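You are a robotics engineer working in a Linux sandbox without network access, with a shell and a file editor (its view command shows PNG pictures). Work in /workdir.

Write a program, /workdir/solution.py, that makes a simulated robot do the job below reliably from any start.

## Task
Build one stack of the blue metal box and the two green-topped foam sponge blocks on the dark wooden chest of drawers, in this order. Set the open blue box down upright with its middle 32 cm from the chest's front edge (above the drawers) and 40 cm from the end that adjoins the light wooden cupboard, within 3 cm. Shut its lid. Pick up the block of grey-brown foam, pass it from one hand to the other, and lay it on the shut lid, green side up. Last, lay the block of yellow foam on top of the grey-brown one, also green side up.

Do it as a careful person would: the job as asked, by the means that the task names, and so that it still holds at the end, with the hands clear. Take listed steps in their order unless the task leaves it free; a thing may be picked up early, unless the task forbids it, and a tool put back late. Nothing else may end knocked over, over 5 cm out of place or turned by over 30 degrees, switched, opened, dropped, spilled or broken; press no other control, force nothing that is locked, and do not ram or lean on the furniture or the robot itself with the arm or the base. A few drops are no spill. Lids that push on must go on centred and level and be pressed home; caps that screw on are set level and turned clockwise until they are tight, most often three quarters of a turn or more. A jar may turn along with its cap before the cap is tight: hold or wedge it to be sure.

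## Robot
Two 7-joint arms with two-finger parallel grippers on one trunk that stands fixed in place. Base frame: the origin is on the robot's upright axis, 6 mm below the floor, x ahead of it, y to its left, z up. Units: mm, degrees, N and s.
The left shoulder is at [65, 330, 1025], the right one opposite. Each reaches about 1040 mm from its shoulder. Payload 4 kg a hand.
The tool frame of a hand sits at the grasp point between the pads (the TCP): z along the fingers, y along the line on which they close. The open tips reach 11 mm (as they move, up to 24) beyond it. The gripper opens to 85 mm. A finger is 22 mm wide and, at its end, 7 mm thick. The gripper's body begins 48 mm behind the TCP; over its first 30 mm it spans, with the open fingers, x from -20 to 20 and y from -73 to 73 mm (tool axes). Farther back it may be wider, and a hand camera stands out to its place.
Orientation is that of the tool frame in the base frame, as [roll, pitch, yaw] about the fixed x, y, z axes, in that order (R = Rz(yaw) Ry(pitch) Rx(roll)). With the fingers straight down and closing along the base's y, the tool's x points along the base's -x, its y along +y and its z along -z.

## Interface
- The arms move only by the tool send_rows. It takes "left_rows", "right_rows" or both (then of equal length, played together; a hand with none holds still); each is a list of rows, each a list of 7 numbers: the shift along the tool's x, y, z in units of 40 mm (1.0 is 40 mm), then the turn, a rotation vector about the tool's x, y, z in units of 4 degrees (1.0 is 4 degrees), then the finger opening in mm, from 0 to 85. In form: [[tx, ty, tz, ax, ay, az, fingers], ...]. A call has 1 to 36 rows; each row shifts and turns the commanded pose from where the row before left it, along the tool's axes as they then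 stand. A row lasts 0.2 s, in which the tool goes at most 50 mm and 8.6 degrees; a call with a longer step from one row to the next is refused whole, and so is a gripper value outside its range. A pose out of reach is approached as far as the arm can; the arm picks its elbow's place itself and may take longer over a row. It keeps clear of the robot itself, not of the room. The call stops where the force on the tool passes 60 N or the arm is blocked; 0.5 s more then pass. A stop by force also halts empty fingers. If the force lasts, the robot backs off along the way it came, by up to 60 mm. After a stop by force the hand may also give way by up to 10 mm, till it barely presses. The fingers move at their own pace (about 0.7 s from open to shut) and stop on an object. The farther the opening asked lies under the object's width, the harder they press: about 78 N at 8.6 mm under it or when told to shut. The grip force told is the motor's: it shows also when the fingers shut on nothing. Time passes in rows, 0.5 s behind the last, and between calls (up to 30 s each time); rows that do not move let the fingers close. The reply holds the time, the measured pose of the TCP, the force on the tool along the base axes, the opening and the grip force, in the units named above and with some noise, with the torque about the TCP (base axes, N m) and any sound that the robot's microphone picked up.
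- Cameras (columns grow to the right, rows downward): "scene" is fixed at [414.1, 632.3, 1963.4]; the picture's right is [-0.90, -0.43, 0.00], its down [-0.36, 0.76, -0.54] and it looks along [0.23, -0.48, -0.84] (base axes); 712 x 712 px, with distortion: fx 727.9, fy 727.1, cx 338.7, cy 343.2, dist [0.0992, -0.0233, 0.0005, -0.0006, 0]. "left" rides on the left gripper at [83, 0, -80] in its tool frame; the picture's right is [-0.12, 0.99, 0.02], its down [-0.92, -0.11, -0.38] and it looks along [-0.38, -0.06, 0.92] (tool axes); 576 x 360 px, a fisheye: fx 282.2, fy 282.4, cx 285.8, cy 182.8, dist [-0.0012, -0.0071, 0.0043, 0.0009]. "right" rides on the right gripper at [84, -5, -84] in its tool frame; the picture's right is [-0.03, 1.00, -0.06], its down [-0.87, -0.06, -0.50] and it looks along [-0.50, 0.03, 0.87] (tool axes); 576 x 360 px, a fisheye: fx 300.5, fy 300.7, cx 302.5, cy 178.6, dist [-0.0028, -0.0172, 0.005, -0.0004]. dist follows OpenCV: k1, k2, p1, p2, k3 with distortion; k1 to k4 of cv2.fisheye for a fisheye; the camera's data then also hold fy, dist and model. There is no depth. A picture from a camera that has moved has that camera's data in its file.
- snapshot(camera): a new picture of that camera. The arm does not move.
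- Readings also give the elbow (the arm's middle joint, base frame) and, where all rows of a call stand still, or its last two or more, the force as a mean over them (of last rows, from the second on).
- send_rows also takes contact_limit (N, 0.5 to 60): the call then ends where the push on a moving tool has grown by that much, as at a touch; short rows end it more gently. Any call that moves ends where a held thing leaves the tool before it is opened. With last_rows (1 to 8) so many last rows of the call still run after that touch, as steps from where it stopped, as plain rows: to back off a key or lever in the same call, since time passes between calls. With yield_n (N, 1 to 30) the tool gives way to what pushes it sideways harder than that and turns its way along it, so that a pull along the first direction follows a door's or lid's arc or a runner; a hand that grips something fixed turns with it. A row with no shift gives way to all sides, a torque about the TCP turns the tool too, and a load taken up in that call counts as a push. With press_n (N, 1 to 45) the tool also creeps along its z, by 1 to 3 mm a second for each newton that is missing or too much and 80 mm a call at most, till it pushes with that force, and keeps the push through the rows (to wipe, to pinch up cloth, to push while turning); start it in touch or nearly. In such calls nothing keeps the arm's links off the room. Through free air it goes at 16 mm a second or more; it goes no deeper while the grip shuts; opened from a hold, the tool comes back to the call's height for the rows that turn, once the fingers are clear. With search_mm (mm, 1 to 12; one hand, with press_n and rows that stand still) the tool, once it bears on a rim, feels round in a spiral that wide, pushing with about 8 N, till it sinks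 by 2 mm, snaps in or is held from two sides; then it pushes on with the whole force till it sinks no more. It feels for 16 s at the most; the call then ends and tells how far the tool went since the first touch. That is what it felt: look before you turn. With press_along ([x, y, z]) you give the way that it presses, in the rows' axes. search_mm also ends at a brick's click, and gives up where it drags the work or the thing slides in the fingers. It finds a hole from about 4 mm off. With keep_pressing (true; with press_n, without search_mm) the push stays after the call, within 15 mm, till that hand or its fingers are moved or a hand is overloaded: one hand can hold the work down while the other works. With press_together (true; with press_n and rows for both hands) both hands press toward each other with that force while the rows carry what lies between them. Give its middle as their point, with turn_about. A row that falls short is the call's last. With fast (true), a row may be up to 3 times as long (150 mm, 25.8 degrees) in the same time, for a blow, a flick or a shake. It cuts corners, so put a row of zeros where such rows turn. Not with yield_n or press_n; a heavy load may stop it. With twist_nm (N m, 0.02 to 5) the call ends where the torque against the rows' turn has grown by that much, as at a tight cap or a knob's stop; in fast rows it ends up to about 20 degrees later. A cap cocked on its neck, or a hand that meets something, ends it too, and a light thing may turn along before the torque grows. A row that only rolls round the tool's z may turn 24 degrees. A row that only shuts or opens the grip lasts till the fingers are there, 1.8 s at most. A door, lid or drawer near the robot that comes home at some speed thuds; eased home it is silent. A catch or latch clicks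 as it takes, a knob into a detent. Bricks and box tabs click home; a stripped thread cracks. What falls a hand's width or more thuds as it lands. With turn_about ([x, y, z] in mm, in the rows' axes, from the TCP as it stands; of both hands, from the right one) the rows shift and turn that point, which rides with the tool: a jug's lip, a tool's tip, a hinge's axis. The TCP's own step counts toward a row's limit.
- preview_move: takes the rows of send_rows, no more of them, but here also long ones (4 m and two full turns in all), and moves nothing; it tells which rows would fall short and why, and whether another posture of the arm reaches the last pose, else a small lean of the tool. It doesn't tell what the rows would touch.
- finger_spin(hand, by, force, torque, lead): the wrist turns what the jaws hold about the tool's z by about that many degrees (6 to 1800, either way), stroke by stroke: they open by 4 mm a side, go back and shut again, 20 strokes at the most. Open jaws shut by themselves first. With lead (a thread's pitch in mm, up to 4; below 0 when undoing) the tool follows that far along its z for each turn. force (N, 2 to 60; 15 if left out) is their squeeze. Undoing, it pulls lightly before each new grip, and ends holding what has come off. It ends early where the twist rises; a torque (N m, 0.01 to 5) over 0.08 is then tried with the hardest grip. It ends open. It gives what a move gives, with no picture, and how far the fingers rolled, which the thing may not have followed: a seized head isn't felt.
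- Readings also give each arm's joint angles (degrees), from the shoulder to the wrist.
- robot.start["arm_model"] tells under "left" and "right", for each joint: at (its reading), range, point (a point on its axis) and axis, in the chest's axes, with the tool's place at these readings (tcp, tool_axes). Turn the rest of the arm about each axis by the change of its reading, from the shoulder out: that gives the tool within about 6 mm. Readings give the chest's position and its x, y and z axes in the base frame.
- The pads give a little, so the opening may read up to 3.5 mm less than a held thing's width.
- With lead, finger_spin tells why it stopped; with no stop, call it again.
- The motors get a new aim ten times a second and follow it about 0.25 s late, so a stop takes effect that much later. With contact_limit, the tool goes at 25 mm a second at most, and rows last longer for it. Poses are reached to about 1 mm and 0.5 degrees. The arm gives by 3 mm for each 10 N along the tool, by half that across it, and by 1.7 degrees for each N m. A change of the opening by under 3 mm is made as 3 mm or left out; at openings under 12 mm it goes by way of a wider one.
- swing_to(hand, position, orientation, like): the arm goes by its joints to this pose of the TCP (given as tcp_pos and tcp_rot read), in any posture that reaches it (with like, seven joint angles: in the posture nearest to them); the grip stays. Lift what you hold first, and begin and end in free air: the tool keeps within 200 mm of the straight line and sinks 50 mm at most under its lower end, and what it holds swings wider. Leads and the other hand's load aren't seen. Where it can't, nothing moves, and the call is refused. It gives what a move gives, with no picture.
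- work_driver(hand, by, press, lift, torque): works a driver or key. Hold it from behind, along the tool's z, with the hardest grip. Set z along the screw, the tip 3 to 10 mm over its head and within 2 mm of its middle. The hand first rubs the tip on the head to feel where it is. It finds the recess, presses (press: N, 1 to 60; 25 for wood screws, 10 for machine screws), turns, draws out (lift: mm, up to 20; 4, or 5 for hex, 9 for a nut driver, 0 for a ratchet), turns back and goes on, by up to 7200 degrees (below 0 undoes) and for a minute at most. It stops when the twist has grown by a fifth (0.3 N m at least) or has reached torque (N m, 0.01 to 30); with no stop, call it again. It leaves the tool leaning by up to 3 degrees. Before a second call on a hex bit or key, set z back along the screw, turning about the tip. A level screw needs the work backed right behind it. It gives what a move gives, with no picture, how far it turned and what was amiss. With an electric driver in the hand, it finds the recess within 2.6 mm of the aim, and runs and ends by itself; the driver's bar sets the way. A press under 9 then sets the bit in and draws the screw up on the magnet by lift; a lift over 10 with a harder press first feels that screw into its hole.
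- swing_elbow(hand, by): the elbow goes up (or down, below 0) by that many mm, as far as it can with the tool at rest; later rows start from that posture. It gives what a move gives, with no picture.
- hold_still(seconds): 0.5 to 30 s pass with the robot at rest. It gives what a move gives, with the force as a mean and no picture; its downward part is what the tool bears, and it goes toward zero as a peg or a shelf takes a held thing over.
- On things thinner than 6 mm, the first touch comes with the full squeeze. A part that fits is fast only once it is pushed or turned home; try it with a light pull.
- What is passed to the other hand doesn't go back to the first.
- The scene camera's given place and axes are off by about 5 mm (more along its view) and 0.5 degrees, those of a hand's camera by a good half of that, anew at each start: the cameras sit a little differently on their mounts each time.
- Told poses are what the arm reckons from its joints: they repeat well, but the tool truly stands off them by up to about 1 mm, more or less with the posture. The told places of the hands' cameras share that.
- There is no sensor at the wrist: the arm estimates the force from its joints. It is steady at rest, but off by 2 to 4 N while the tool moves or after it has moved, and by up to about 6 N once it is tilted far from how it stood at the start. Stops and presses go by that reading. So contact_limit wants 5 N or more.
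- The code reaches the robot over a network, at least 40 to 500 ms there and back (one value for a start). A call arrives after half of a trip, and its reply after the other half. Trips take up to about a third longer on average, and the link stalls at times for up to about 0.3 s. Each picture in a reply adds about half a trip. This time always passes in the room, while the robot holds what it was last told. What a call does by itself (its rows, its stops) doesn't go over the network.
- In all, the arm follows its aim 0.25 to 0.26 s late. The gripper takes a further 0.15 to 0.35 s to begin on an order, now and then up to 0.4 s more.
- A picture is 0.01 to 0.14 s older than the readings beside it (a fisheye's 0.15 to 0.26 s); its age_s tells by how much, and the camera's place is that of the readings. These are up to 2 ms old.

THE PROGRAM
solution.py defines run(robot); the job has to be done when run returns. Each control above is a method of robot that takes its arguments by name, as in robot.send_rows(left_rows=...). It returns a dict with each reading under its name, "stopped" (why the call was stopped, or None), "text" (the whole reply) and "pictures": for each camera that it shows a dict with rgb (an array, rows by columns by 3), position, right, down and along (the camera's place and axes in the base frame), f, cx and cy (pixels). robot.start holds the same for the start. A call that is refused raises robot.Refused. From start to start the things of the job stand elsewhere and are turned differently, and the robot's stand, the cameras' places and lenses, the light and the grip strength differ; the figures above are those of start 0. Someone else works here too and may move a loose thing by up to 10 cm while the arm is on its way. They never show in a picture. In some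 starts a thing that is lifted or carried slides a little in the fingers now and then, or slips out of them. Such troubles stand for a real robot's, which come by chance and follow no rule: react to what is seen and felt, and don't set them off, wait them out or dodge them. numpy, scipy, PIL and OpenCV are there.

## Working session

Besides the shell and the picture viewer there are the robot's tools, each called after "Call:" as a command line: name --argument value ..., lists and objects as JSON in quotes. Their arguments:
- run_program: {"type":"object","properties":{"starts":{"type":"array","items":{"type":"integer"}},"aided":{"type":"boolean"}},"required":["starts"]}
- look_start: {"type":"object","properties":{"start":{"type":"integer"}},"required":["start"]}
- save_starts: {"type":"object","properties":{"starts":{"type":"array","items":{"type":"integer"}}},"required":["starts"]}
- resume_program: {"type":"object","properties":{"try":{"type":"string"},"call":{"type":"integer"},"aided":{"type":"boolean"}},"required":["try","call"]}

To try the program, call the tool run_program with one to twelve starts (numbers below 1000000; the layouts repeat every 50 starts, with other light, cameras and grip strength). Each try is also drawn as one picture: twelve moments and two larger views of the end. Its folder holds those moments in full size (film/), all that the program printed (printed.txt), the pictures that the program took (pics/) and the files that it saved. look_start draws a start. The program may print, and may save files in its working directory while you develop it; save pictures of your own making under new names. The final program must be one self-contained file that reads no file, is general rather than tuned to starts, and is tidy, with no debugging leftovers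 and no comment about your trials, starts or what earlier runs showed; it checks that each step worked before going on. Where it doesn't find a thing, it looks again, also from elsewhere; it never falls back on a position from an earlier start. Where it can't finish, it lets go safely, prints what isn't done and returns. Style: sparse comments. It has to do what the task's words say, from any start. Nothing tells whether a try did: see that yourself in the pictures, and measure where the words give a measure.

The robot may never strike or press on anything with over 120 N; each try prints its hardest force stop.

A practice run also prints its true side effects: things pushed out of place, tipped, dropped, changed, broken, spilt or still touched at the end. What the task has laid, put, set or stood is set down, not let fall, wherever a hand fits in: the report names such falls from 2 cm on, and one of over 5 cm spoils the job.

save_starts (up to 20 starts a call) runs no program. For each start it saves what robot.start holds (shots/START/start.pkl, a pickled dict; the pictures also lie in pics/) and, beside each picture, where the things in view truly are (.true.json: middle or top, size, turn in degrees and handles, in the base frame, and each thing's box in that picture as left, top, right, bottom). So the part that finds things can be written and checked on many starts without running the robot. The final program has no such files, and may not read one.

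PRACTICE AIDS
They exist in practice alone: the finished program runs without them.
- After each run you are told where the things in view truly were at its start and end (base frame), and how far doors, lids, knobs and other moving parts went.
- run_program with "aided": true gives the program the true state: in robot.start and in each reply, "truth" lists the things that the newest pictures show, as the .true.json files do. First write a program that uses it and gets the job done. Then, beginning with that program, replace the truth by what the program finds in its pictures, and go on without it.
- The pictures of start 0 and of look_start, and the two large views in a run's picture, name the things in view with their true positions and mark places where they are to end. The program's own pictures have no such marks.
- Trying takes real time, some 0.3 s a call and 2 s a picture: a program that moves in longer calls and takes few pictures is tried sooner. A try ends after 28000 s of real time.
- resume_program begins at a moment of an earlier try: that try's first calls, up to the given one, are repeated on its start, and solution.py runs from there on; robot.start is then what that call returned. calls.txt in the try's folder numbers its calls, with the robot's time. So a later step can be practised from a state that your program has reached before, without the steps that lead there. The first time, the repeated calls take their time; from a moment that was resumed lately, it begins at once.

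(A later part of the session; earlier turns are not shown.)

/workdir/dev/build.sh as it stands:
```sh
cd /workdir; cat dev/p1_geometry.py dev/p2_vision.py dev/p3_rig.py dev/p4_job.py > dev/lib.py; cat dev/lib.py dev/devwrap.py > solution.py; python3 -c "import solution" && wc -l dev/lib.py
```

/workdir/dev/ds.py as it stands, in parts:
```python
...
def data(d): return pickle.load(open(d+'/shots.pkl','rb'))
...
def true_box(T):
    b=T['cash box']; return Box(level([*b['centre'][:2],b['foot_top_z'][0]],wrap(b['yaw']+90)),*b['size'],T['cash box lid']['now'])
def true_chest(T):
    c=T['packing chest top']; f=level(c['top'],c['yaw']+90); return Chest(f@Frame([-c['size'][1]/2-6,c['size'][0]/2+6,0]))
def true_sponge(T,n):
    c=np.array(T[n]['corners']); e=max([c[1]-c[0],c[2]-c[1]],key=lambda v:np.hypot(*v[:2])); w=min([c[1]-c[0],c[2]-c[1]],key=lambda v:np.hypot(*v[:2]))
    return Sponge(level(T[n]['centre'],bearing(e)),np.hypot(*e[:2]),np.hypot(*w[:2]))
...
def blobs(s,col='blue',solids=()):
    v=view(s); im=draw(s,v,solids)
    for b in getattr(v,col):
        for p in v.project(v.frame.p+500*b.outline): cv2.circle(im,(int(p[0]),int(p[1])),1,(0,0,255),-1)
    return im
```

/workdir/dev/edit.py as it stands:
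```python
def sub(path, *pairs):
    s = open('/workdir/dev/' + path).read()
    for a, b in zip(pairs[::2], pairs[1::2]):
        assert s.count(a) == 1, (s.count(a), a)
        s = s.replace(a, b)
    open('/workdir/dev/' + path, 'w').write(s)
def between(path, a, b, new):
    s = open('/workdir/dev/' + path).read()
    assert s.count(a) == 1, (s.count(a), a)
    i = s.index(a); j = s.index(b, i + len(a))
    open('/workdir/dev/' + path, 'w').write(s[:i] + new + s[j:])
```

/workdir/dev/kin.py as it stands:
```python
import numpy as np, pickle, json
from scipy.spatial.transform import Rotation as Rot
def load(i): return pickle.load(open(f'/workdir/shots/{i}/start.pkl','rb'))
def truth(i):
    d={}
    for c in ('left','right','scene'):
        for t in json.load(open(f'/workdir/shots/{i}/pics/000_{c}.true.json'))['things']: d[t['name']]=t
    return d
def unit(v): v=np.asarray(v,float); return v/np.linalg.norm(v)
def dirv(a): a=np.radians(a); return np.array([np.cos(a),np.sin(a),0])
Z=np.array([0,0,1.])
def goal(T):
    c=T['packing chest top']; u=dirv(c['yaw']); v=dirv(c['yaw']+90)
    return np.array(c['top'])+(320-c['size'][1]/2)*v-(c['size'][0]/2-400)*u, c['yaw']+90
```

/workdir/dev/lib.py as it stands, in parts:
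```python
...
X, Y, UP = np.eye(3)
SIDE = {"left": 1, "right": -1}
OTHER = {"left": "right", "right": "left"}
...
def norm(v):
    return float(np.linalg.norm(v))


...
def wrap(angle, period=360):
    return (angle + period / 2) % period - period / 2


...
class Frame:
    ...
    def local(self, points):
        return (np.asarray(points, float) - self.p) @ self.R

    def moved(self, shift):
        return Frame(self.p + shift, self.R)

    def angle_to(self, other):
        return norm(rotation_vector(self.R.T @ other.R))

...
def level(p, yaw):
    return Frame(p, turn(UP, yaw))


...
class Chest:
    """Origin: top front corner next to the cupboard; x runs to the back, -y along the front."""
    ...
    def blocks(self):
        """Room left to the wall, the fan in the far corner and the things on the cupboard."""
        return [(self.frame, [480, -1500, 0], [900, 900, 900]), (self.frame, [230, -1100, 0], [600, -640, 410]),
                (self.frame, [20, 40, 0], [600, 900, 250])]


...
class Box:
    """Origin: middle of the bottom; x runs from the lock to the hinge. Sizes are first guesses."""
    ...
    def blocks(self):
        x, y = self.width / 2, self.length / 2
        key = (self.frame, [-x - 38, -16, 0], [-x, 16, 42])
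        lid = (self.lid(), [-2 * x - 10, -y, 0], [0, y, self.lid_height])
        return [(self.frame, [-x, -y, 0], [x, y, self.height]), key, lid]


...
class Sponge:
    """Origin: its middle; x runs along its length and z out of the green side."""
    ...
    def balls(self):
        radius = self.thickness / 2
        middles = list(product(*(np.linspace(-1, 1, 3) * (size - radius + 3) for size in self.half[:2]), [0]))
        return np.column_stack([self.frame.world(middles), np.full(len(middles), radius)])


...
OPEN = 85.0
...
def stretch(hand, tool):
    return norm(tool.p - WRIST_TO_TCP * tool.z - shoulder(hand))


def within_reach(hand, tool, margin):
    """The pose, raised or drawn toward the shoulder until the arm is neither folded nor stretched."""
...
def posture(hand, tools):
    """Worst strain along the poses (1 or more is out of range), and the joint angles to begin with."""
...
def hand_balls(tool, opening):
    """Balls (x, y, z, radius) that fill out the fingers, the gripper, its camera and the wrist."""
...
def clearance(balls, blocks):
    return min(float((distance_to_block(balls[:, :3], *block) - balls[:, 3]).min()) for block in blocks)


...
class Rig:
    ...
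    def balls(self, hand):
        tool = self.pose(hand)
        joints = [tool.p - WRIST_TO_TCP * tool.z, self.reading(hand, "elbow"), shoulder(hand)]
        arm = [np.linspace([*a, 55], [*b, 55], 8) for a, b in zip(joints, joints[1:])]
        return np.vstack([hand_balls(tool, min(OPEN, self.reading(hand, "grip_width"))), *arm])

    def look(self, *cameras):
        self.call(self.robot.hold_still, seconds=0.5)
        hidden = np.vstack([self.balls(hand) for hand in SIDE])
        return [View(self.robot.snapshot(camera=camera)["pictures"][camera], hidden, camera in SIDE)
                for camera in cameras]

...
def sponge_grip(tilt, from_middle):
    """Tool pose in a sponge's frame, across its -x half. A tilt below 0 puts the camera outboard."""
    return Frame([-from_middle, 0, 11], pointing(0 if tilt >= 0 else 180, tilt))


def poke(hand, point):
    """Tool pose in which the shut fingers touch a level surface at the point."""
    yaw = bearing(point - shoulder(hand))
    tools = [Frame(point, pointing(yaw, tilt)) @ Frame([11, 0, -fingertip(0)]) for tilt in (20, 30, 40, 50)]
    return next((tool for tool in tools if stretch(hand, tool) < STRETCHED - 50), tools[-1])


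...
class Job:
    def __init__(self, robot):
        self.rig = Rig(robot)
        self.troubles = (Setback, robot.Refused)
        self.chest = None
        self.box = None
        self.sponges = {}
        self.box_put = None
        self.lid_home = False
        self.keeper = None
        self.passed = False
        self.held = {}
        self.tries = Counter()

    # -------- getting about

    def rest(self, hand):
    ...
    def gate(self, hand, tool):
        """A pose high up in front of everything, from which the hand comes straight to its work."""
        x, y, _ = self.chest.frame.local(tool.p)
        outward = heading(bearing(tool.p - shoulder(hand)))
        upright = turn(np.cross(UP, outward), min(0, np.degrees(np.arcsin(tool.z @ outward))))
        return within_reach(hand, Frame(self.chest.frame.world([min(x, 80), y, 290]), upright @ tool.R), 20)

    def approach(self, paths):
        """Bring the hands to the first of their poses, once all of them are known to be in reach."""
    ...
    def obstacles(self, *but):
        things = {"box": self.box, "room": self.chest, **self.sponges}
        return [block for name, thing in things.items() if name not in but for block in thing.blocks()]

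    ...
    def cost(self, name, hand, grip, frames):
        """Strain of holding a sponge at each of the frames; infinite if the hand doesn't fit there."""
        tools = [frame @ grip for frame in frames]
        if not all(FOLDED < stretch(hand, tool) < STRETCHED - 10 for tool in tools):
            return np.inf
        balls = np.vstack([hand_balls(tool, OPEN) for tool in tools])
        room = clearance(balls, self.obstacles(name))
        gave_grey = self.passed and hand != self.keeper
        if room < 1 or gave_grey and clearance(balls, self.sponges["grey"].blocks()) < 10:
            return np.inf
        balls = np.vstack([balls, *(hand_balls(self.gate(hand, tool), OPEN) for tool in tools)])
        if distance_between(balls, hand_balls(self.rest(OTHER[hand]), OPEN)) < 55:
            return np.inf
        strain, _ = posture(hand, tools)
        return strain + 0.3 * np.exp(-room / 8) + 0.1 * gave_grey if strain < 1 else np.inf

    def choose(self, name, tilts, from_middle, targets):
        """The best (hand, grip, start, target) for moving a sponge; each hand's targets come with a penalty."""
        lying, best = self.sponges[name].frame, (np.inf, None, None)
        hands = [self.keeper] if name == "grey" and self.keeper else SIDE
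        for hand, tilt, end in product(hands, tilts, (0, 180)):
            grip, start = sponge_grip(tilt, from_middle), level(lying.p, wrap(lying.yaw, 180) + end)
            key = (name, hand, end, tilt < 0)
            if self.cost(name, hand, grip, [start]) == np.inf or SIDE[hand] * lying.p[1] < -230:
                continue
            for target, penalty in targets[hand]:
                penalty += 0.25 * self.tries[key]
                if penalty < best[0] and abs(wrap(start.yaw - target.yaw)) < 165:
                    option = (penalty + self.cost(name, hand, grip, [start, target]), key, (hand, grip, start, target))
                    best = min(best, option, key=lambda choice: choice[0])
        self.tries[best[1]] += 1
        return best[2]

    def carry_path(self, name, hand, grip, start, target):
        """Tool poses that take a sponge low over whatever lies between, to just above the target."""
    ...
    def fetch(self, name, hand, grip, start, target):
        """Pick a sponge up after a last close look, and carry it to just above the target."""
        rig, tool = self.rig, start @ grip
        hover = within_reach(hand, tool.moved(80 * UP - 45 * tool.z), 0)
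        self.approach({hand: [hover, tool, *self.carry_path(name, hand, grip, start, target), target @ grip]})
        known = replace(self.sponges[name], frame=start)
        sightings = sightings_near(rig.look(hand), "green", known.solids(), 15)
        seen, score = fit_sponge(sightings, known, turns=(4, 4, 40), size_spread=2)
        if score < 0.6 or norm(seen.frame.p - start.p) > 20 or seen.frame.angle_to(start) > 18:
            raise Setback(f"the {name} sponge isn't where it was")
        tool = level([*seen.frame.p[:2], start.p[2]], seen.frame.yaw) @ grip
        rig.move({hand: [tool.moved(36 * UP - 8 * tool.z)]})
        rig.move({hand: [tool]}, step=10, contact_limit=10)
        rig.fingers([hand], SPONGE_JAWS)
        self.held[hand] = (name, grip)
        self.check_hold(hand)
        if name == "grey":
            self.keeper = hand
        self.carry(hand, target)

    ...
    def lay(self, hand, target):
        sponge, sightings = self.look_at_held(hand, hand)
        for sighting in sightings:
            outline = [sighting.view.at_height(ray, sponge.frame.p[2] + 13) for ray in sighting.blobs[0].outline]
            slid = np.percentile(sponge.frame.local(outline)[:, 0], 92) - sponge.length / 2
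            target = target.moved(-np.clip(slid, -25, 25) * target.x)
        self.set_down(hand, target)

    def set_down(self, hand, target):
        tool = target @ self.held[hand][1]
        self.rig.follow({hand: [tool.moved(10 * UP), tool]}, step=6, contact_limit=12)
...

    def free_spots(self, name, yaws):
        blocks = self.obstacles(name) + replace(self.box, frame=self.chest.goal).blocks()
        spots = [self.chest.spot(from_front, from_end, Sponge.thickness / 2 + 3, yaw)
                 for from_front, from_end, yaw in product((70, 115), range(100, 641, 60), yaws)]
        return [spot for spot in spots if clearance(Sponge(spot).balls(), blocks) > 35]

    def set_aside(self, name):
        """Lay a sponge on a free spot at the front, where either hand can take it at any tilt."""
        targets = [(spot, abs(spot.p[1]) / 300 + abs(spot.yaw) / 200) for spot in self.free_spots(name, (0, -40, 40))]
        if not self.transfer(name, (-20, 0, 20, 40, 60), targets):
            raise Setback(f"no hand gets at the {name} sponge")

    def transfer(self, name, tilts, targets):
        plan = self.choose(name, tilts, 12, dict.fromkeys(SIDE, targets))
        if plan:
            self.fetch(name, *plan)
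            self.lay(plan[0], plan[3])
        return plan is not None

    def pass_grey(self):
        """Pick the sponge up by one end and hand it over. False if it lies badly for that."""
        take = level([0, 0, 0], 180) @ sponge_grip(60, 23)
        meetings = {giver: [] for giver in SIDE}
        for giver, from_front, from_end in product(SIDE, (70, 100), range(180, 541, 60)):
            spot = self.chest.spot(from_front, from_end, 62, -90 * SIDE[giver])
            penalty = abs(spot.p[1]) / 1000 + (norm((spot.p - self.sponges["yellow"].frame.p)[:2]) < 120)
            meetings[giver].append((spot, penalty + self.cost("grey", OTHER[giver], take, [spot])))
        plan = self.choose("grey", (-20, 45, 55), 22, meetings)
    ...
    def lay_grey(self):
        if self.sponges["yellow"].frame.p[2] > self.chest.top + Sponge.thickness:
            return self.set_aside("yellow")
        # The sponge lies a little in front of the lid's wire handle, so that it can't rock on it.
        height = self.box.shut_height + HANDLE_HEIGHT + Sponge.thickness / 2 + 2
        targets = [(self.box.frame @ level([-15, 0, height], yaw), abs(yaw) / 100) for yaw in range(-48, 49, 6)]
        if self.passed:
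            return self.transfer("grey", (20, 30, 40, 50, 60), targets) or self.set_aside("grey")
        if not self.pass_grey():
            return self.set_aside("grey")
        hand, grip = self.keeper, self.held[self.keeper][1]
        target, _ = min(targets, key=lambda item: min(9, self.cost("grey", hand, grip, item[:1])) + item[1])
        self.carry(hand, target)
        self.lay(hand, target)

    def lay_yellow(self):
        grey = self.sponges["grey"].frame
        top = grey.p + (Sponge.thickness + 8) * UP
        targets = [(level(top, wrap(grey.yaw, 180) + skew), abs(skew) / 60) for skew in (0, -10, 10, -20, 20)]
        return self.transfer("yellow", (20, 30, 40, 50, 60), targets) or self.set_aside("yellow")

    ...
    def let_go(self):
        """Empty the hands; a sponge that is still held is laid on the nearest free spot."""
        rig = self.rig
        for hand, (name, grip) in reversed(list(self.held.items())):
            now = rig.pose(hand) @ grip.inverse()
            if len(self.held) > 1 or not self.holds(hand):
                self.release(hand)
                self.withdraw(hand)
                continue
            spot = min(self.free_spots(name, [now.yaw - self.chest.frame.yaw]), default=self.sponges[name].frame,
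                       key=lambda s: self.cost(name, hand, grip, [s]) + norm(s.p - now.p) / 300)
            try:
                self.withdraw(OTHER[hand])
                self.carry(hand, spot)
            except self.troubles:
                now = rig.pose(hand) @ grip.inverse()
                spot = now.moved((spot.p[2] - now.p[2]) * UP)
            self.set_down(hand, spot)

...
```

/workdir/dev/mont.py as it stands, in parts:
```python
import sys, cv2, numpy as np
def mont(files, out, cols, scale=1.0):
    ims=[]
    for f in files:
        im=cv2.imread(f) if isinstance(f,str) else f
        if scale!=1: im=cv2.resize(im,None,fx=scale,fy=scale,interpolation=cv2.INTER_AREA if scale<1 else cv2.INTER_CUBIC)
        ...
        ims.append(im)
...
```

```bash
cd /workdir; grep "choice" runs/027_start44/log.txt | head -8 | tr '\n' ';'; echo; grep -A3 "choice yellow" runs/027_start46/log.txt | cut -c1-330 | head -12; grep "choice yellow" runs/027_start46/log.txt | tr '\n' ';'; ls runs/026_start43/pics | grep png | sed -n 16,32p | tr '\n' ' '; cat dev/t7.py
```

```text
choice grey none;choice grey right t20 -25>-6;choice grey none;choice grey right t-20 -6>-6;choice grey none;choice grey right t20 -7>-6;choice grey none;choice grey right t-20 -6>-6;
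choice yellow left t40 115>-1
[101] swing approach<fetch t266  | l [ 584.9  227.9 1154.1] F[1 0 0] w85.2 g0.0 q[  39   41   37   39    8  109 -128]
PREVIEW left hand would fall short: row 1 (row 1: joint 6 at its end (1 is at the shoulder); short by 20.0 mm and 3.0 degrees; another posture of the arm reaches the last pose)
Setback: the way planned is out of reach
--
choice yellow left t40 115>-1
[114] swing withdraw<approach t300  | r [ 432.1 -247.7 1240.9] F[ 1 -3  3] w84.7 g0.1 q[ 32 -24  -1 113  38  47 -48]
[115] swing approach<fetch t308  | l [ 584.6  226.5 1154.6] F[-1  1  0] w85.2 g0.2 q[  40   42   40   38    6  109 -127]
PREVIEW left hand would fall short: row 1 (row 1: joint 6 at its end (1 is at the shoulder); short by 7.0 mm and 1.0 degrees; another posture of the arm reaches the last pose)
--
choice yellow left t40 115>-1
[128] swing withdraw<approach t341  | r [ 432.7 -248.  1240.6] F[ 1 -2  3] w84.7 g0.1 q[ 35 -24   0 113  39  48 -49]
choice yellow left t40 115>-1;choice yellow left t40 115>-1;choice yellow left t40 115>-1;choice yellow left t40 115>-1;choice yellow left t40 115>-1;choice yellow left t40 115>-1;choice yellow left t40 115>-1;choice yellow left t40 115>-1;084_left.png 085_right.png 091_right.png 104_left.png 105_right.png 117_left.png 126_left.png 127_right.png 130_scene.png 133_left.png 134_right.png 142_left.png 143_right.png 154_left.png 155_right.png 157_scene.png 160_left.png # planning with randomly moved sponges
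from ds import *
from kin import load,truth
class R: Refused=ValueError
class Stop(Exception): pass
rng=np.random.default_rng(int(sys.argv[1])); stats=Counter()
for i in list(range(35))*4:
    T=truth(i); R.start=load(i); j=Job(R); j.chest=true_chest(T); j.box=true_box(T); j.box.frame=j.chest.goal; j.box.angle=0
    j.sponges={'grey':true_sponge(T,'grimy old sponge'),'yellow':true_sponge(T,'sponge')}
    def shake(n):
        s=j.sponges[n]; f=s.frame
        while True:
            s.frame=level(f.p+rng.uniform(40,100)*heading(rng.uniform(0,360)),f.yaw+rng.uniform(-30,30)); l=j.chest.frame.local(s.frame.p)
            if l[0]>35 and l[1]<-35 and clearance(s.balls(),j.obstacles(n,'room'))>3: return
    got=[]
    def f(name,hand,grip,start,target): got.append((hand,target)); raise Stop
    j.fetch=f
    if hasattr(j,'drag'):
        def dr(*a): got.append((None,j.chest.frame)); stats['drag']+=1; raise Stop
        j.slide=dr
    for n,step in (('grey',j.lay_grey),('yellow',j.lay_yellow)):
        shake(n)
        try: step()
        except Stop: stats[n,'aside' if got[-1][1].p[2]-j.chest.top<30 else 'ok']+=1
        except Setback as e: s=j.sponges[n]; print(i,n,j.chest.frame.local(s.frame.p)[:2],round(wrap(s.frame.yaw-j.chest.frame.yaw,180)),round(clearance(s.balls(),j.obstacles(n,'room'))),end=' ; '); stats[n,'fail']+=1
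        j.sponges['grey'].frame=j.box.frame@level([-18,0,104],0); j.keeper='left'; j.passed=True
print(stats)
```

```bash
cd /workdir && cat runs/026_start43/pics/104_left.json | head -c 600; cat > /tmp/v.py <<'EOF'
import sys,json; sys.path.insert(0,'/workdir/dev')
from ds import *
from PIL import Image
ims=[]
for n in ('104_left','105_right'):
    p=json.load(open(f'/workdir/runs/026_start43/pics/{n}.json')); p['rgb']=np.array(Image.open(f'/workdir/runs/026_start43/pics/{n}.png').convert('RGB'))
    ims.append(blobs(dict(pic=p,hidden=[],tag=(0,n[4:],'')),'blue'))
cv2.imwrite('/workdir/view/a.png',np.hstack(ims))
EOF
python3 /tmp/v.py
```

```text
{"position": [674.8, 77.7, 1129.9], "right": [-0.9883, 0.1502, -0.0292], "down": [0.1448, 0.8556, -0.497], "along": [-0.0496, -0.4954, -0.8673], "f": 307.4, "cx": 300.3, "cy": 176.5, "fy": 307.6, "dist": [-0.0343, -0.0203, 0.006, 0.0002], "model": "fisheye", "age_s": 0.224}
```

View /workdir/view/a.png

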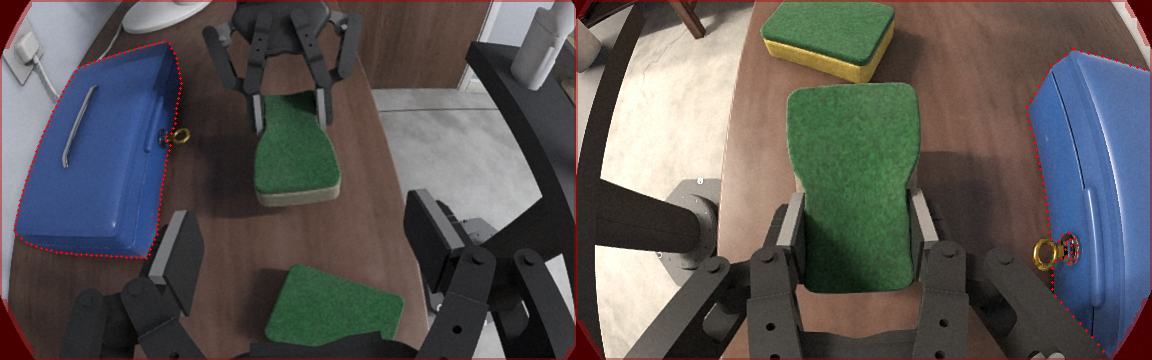

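```bash
cd /workdir && ls runs/026_start43/pics | grep png | sed -n 8,17p | tr '\n' ' '; sed -i "s/('104_left','105_right')/('126_left','127_right','133_left','134_right')/; s/np.hstack(ims))/np.vstack([np.hstack(ims[:2]),np.hstack(ims[2:])]))/" /tmp/v.py; python3 /tmp/v.py; grep "fitbox" runs/027_start43/log.txt | awk '{print $2}' | tr '\n' ' '
```

```text
017_left.png 018_right.png 035_left.png 036_right.png 055_left.png 056_right.png 063_left.png 064_right.png 084_left.png 085_right.png 0.80 0.80 0.79 0.76 0.80 0.79 0.80 0.80 0.79 0.79 0.78 0.77 0.80 0.80 0.78 0.31 0.79 0.78 0.85 0.92 0.00 0.87 0.86 0.95 0.67 0.60 0.58 0.67 0.67 0.49 0.49 0.60 0.58 0.67 0.49 0.49 0.49 0.60 0.59 0.48 0.49 0.49 0.49 0.68 0.59 0.58 0.68 0.68 0.46 0.45 0.59 0.58 0.68 0.68 0.45 0.45 0.59 0.58 0.68 0.68 0.46 0.45 
```

View /workdir/view/a.png

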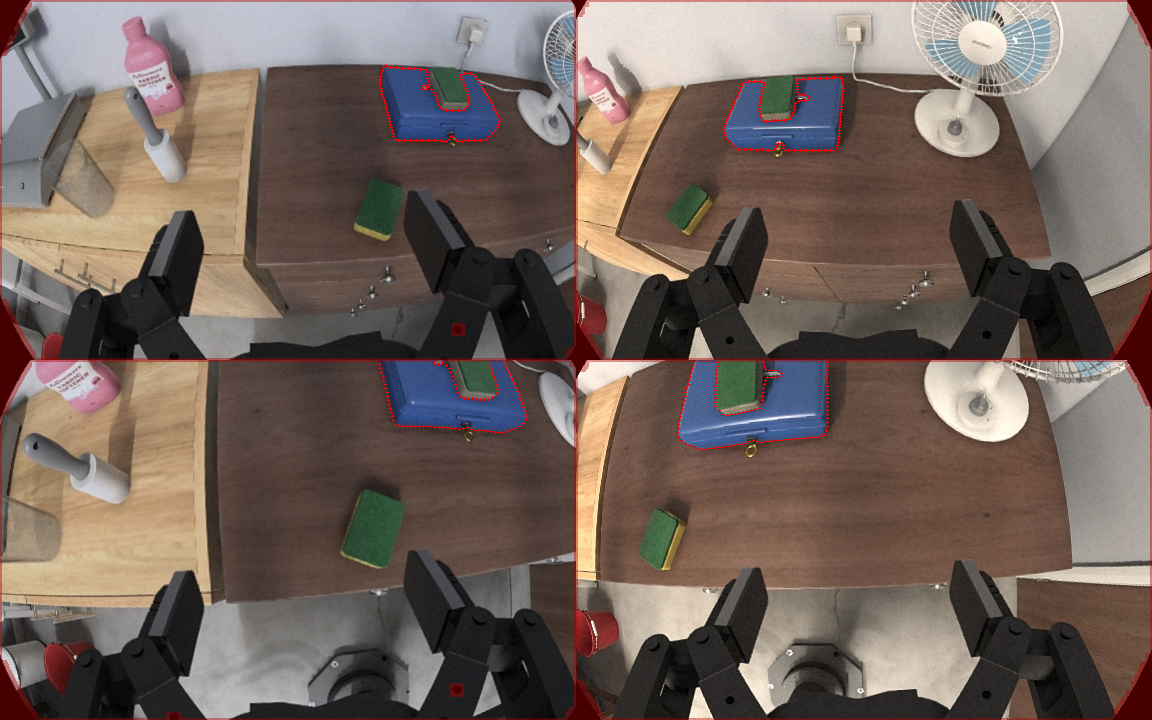

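```bash
cd /workdir/dev; cat > /tmp/d.py <<'EOF'
import sys; sys.path.insert(0,'/workdir/dev')
from ds import *
class R: Refused=ValueError
D=data('/workdir/runs/027_start44'); R.start=D['start']; j=Job(R)
T=[s for s in D['shots'] if s['truth']['cash box lid']['now']<5][0]['truth']
j.chest=true_chest(T); j.box=true_box(T); j.sponges={'grey':true_sponge(T,'grimy old sponge'),'yellow':true_sponge(T,'sponge')}
for n,s in j.sponges.items(): print(n,j.chest.frame.local(s.frame.p),s.frame.yaw)
take = level([0, 0, 0], 180) @ sponge_grip(60, 23)
for giver,ff in product(SIDE,(70,100)):
    out=[]
    for fe in range(180,541,60):
        spot=j.chest.spot(ff,fe,62,-90*SIDE[giver]); t=spot@take; h=OTHER[giver]
        out.append(f"{j.cost('grey',h,take,[spot]):.1f}(s{stretch(h,t):.0f} r{clearance(hand_balls(t,OPEN),j.obstacles('grey')):.0f})/"+','.join(f"{j.cost('grey',giver,sponge_grip(a,22),[spot]):.1f}" for a in (-20,45)))
    print(giver,ff,*out)
# range of layouts
from kin import truth
A=[]
for i in range(35):
    T=truth(i); c=true_chest(T); A.append([*c.frame.p,c.frame.yaw,*c.frame.local(T['grimy old sponge']['centre'])[:2],*c.frame.local(T['sponge']['centre'])[:2],*c.frame.local(T['cash box']['centre'])[:2],wrap(T['cash box']['yaw']+90-c.frame.yaw),*T['packing chest top']['top'][:2]])
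print(np.min(A,0)); print(np.max(A,0))
EOF
python3 /tmp/d.py
```

```text
grey [  60.6 -743.2   17. ] -24.599790605157466
yellow [  69.7 -342.    17. ] -100.08059798754232
left 70 0.1(s535 r33)/0.0,inf 0.1(s513 r33)/0.0,0.3 0.1(s497 r28)/0.0,0.1 0.1(s488 r28)/0.0,0.0 0.2(s487 r57)/0.1,0.0 0.2(s493 r91)/0.1,0.0 0.2(s506 r91)/0.2,0.0
left 100 0.1(s562 r33)/0.0,inf 0.1(s541 r33)/0.0,0.3 0.1(s526 r25)/0.0,0.1 0.1(s518 r25)/0.1,0.0 0.1(s517 r56)/0.1,0.0 0.1(s522 r62)/0.2,0.0 0.1(s535 r61)/inf,0.0
right 70 inf(s574 r-91)/0.1,0.0 inf(s562 r-65)/0.1,0.0 inf(s556 r-5)/0.0,0.1 0.1(s556 r29)/0.0,0.1 0.1(s563 r30)/0.0,0.1 0.1(s576 r33)/0.0,0.1 0.0(s594 r37)/0.0,0.1
right 100 inf(s603 r-91)/0.1,0.0 inf(s591 r-65)/0.1,0.0 inf(s585 r-5)/0.0,0.0 0.1(s586 r25)/0.0,0.1 0.1(s592 r28)/0.0,0.1 0.1(s604 r33)/0.0,0.1 0.0(s622 r37)/0.0,0.1
[ 447.3  233.5  842.    -6.    29.9 -823.7   25.  -341.7  215.6 -200.7  -19.   742.  -271. ]
[ 590.6  517.5  884.     7.   130.8 -356.8  121.6  -54.4  299.4 -133.9   19.   848.    38. ]
```

```bash
cd /workdir/dev && cp lib.py lib_old.py && cat > t11.py <<'EOF'
# random layouts: run the whole plan sequence with a fake fetch; python t11.py N [module]
import os; os.environ['OMP_NUM_THREADS']='1'
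import sys,time,importlib
L=importlib.import_module(sys.argv[2] if len(sys.argv)>2 else 'lib'); globals().update({k:v for k,v in vars(L).items() if not k.startswith('__')})
from kin import load
from multiprocessing import Pool
np.set_printoptions(precision=0,suppress=True)
class R: Refused=ValueError
class Stop(Exception): pass
def one(seed):
    rng=np.random.default_rng(seed); U=rng.uniform; R.start=load(seed%35); j=Job(R)
    yaw=U(-7,8); d,l=U(498,520),U(930,968)
    j.chest=Chest(level([U(735,855),np.clip(-140+12*yaw+U(-90,110),-275,40),U(838,890)],yaw)@Frame([-d/2-6,l/2+6,0]))
    j.box=Box(j.chest.goal,angle=0)
    while True:
        j.sponges={n:Sponge(j.chest.spot(U(25,140),U(*r),16.5,U(0,180))) for n,r in (('grey',(330,835)),('yellow',(50,380)))}
        if clearance(j.sponges['grey'].balls(),j.sponges['yellow'].blocks())>15: break
    desc=[j.chest.frame.p,round(yaw)]+[(j.chest.frame.local(s.frame.p)[:2],round(wrap(s.frame.yaw,180))) for s in j.sponges.values()]
    got=[]; out={}
    def f(name,hand,grip,start,target):
        tool=start@grip; hv=within_reach(hand,tool.moved(80*UP-45*tool.z),0)
        got.append((name,hand,target,posture(hand,[j.gate(hand,hv),hv,tool,*j.carry_path(name,hand,grip,start,target),target@grip])[0])); raise Stop
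    j.fetch=f; t0=time.time(); worst=0
    for n,step in (('grey',j.lay_grey),('yellow',j.lay_yellow)):
        out[n]='loop'
        for k in range(5):
            try: step()
            except Setback: out[n]='dead'; break
            except Stop:
                name,hand,target,strain=got[-1]; worst=max(worst,strain)
                if hasattr(j,'grips_tried'): j.grips_tried.clear()
                if name=='grey': j.keeper=hand
                if target.p[2]-j.chest.top>30: out[n]=k; break
                j.sponges[name].frame=level([*target.p[:2]+U(-4,4,2),j.chest.top+16.5],target.yaw+U(-2,2))
        if n=='grey':
            j.keeper=hand=OTHER[j.keeper or 'right']; j.passed=True; grip=sponge_grip(60,23)
            T=[(j.box.frame@level([-15,0,108],a),abs(a)/100) for a in range(-48,49,6)]
            c,t=min(((min(9,j.cost('grey',hand,grip,[t]))+p,t) for t,p in T),key=lambda x:x[0])
            out['put']='bad' if c>=9 else 0
            j.sponges['grey'].frame=level(t.p+[U(-10,4),U(-8,8),-4],t.yaw+U(-4,4))
    return seed,out,worst,time.time()-t0,desc
if __name__=='__main__':
    Rz=Pool(2).map(one,range(int(sys.argv[1])),4)
    print(sorted(Counter((k,str(v)) for r in Rz for k,v in r[1].items()).items()))
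    print('path strain pct 50/90/95/99',np.percentile([min(r[2],9) for r in Rz],[50,90,95,99]).round(2).tolist(),'>0.9:',sum(r[2]>0.9 for r in Rz),'time max',round(max(r[3] for r in Rz),1))
    for r in [r for r in Rz if any(isinstance(v,str) for v in r[1].values()) or r[2]>1][:int(os.environ.get('N',6))]: print(r[0],r[1],round(r[2],2),*r[4])
EOF
time N=0 python3 t11.py 400 lib_old
python3 - <<'EOF'
from edit import *
sub('p4_job.py',
'''def poke(hand, point):''','''def hovering(hand, tool):
    """Where the hand stops above a grip for a last look."""
    return within_reach(hand, tool.moved(80 * UP - 45 * tool.z), 0)


def poke(hand, point):''',
'''        self.tries = Counter()
''','''        self.tries = Counter()
        self.grips_tried = []
        self.bad_spots = []
''',
'''        strain, _ = posture(hand, tools)
        return strain + 0.3 * np.exp(-room / 8) + 0.1 * gave_grey if strain < 1 else np.inf
''','''        hover = hovering(hand, tools[0])
        strain, _ = posture(hand, [self.gate(hand, hover), hover, *tools])
        return strain + 0.3 * np.exp(-room / 8) + 0.1 * gave_grey if strain < 0.75 else np.inf
''',
'''        lying, best = self.sponges[name].frame, (np.inf, None, None)
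''','''        lying, best = self.sponges[name].frame, (np.inf, None)
''',
'''            key = (name, hand, end, tilt < 0)
            if self.cost(name, hand, grip, [start]) == np.inf or SIDE[hand] * lying.p[1] < -230:
                continue
            for target, penalty in targets[hand]:
                penalty += 0.25 * self.tries[key]
                if penalty < best[0] and abs(wrap(start.yaw - target.yaw)) < 165:
                    option = (penalty + self.cost(name, hand, grip, [start, target]), key, (hand, grip, start, target))
                    best = min(best, option, key=lambda choice: choice[0])
        self.tries[best[1]] += 1
        return best[2]
''','''            if SIDE[hand] * lying.p[1] < -230 or self.cost(name, hand, grip, [start]) == np.inf:
                continue
            stale = sum(0.4 * np.exp(-tool.angle_to(start @ grip) / 30) for tool in self.grips_tried if tool)
            for target, penalty in sorted(targets[hand], key=lambda item: item[1]):
                if stale + penalty < best[0] and abs(wrap(start.yaw - target.yaw)) < 165:
                    cost = stale + penalty + self.cost(name, hand, grip, [start, target])
                    best = min(best, (cost, (hand, grip, start, target)), key=lambda option: option[0])
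        plan = best[1]
        self.grips_tried.append(plan and plan[2] @ plan[1])
        return plan
''',
'''        rig, tool = self.rig, start @ grip
        hover = within_reach(hand, tool.moved(80 * UP - 45 * tool.z), 0)
        self.approach({hand: [hover, tool, *self.carry_path(name, hand, grip, start, target), target @ grip]})
''','''        rig, tool = self.rig, start @ grip
        way = self.carry_path(name, hand, grip, start, target)
        self.approach({hand: [hovering(hand, tool), tool, *way, target @ grip]})
''',
'''        self.set_down(hand, target)

    def set_down''','''        self.set_down(hand, target)
        self.grips_tried.clear()

    def set_down''',
'''        """Lay a sponge on a free spot at the front, where either hand can take it at any tilt."""
        targets = [(spot, abs(spot.p[1]) / 300 + abs(spot.yaw) / 200) for spot in self.free_spots(name, (0, -40, 40))]
        if not''','''        """Lay a sponge on another free spot at the front, turned as it will be wanted next."""
        self.bad_spots.append(self.sponges[name].frame)
        targets = {hand: [] for hand in SIDE}
        for hand, skew in product(SIDE, (0, -40, 40, -80, 80)):
            yaw = -90 * SIDE[hand] if name == "grey" and not self.passed else 0
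            for spot in self.free_spots(name, yaw + skew):
                known_bad = sum(norm(spot.p - bad.p) < 40 and abs(wrap(spot.yaw - bad.yaw, 180)) < 20
                                for bad in self.bad_spots)
                targets[hand].append((spot, abs(spot.p[1] - 40 * SIDE[hand]) / 400 + abs(skew) / 150 + known_bad))
        if not''',
'''        plan = self.choose(name, tilts, 12, dict.fromkeys(SIDE, targets))''','''        plan = self.choose(name, tilts, 12, targets)''',
'''    def free_spots(self, name, yaws):''','''    def free_spots(self, name, yaw):''',
'''for from_front, from_end, yaw in product((70, 115), range(100, 641, 60), yaws)]''','''for from_front, from_end in product((70, 115), range(100, 641, 60))]''',
'''self.free_spots(name, [now.yaw - self.chest.frame.yaw])''','''self.free_spots(name, now.yaw - self.chest.frame.yaw)''',
'''    def pass_grey(self):''','''    def stack(self, name, targets):
        if self.wants_new_spot() or not self.transfer(name, (20, 30, 40, 50, 60), dict.fromkeys(SIDE, targets)):
            self.set_aside(name)

    def wants_new_spot(self):
        """After two grips that came to nothing, the sponge is laid elsewhere first."""
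        return len(self.grips_tried) % 3 == 2

    def pass_grey(self):''',
'''            return self.transfer("grey", (20, 30, 40, 50, 60), targets) or self.set_aside("grey")
        if not self.pass_grey():''','''            return self.stack("grey", targets)
        if self.wants_new_spot() or not self.pass_grey():''',
'''        return self.transfer("yellow", (20, 30, 40, 50, 60), targets) or self.set_aside("yellow")''','''        self.stack("yellow", targets)''')
EOF
sh build.sh; time python3 t11.py 400
```

```text
[(('grey', '0'), 396), (('grey', '1'), 3), (('grey', 'loop'), 1), (('put', '0'), 397), (('put', 'bad'), 3), (('yellow', '0'), 388), (('yellow', '1'), 12)]
path strain pct 50/90/95/99 [0.38, 0.7, 0.93, 1.41] >0.9: 22 time max 0.6
1319 dev/lib.py
[(('grey', '0'), 392), (('grey', '1'), 8), (('put', '0'), 397), (('put', 'bad'), 3), (('yellow', '0'), 383), (('yellow', '1'), 17)]
path strain pct 50/90/95/99 [0.3, 0.55, 0.59, 0.71] >0.9: 0 time max 1.4
44 {'grey': 0, 'put': 'bad', 'yellow': 0} 0.23 [638. 240. 883.] -5 (array([  44., -501.]), -63) (array([  96., -365.]), 69)
53 {'grey': 0, 'put': 'bad', 'yellow': 0} 0.28 [643. 230. 873.] -7 (array([ 119., -679.]), -7) (array([ 113., -146.]), 47)
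126 {'grey': 1, 'put': 'bad', 'yellow': 0} 0.19 [646. 226. 843.] -7 (array([ 119., -805.]), 89) (array([  39., -307.]), 12)
real	0m56.705s
user	1m51.532s
sys	0m0.538s

real	1m29.964s
user	2m57.155s
sys	0m0.542s
```

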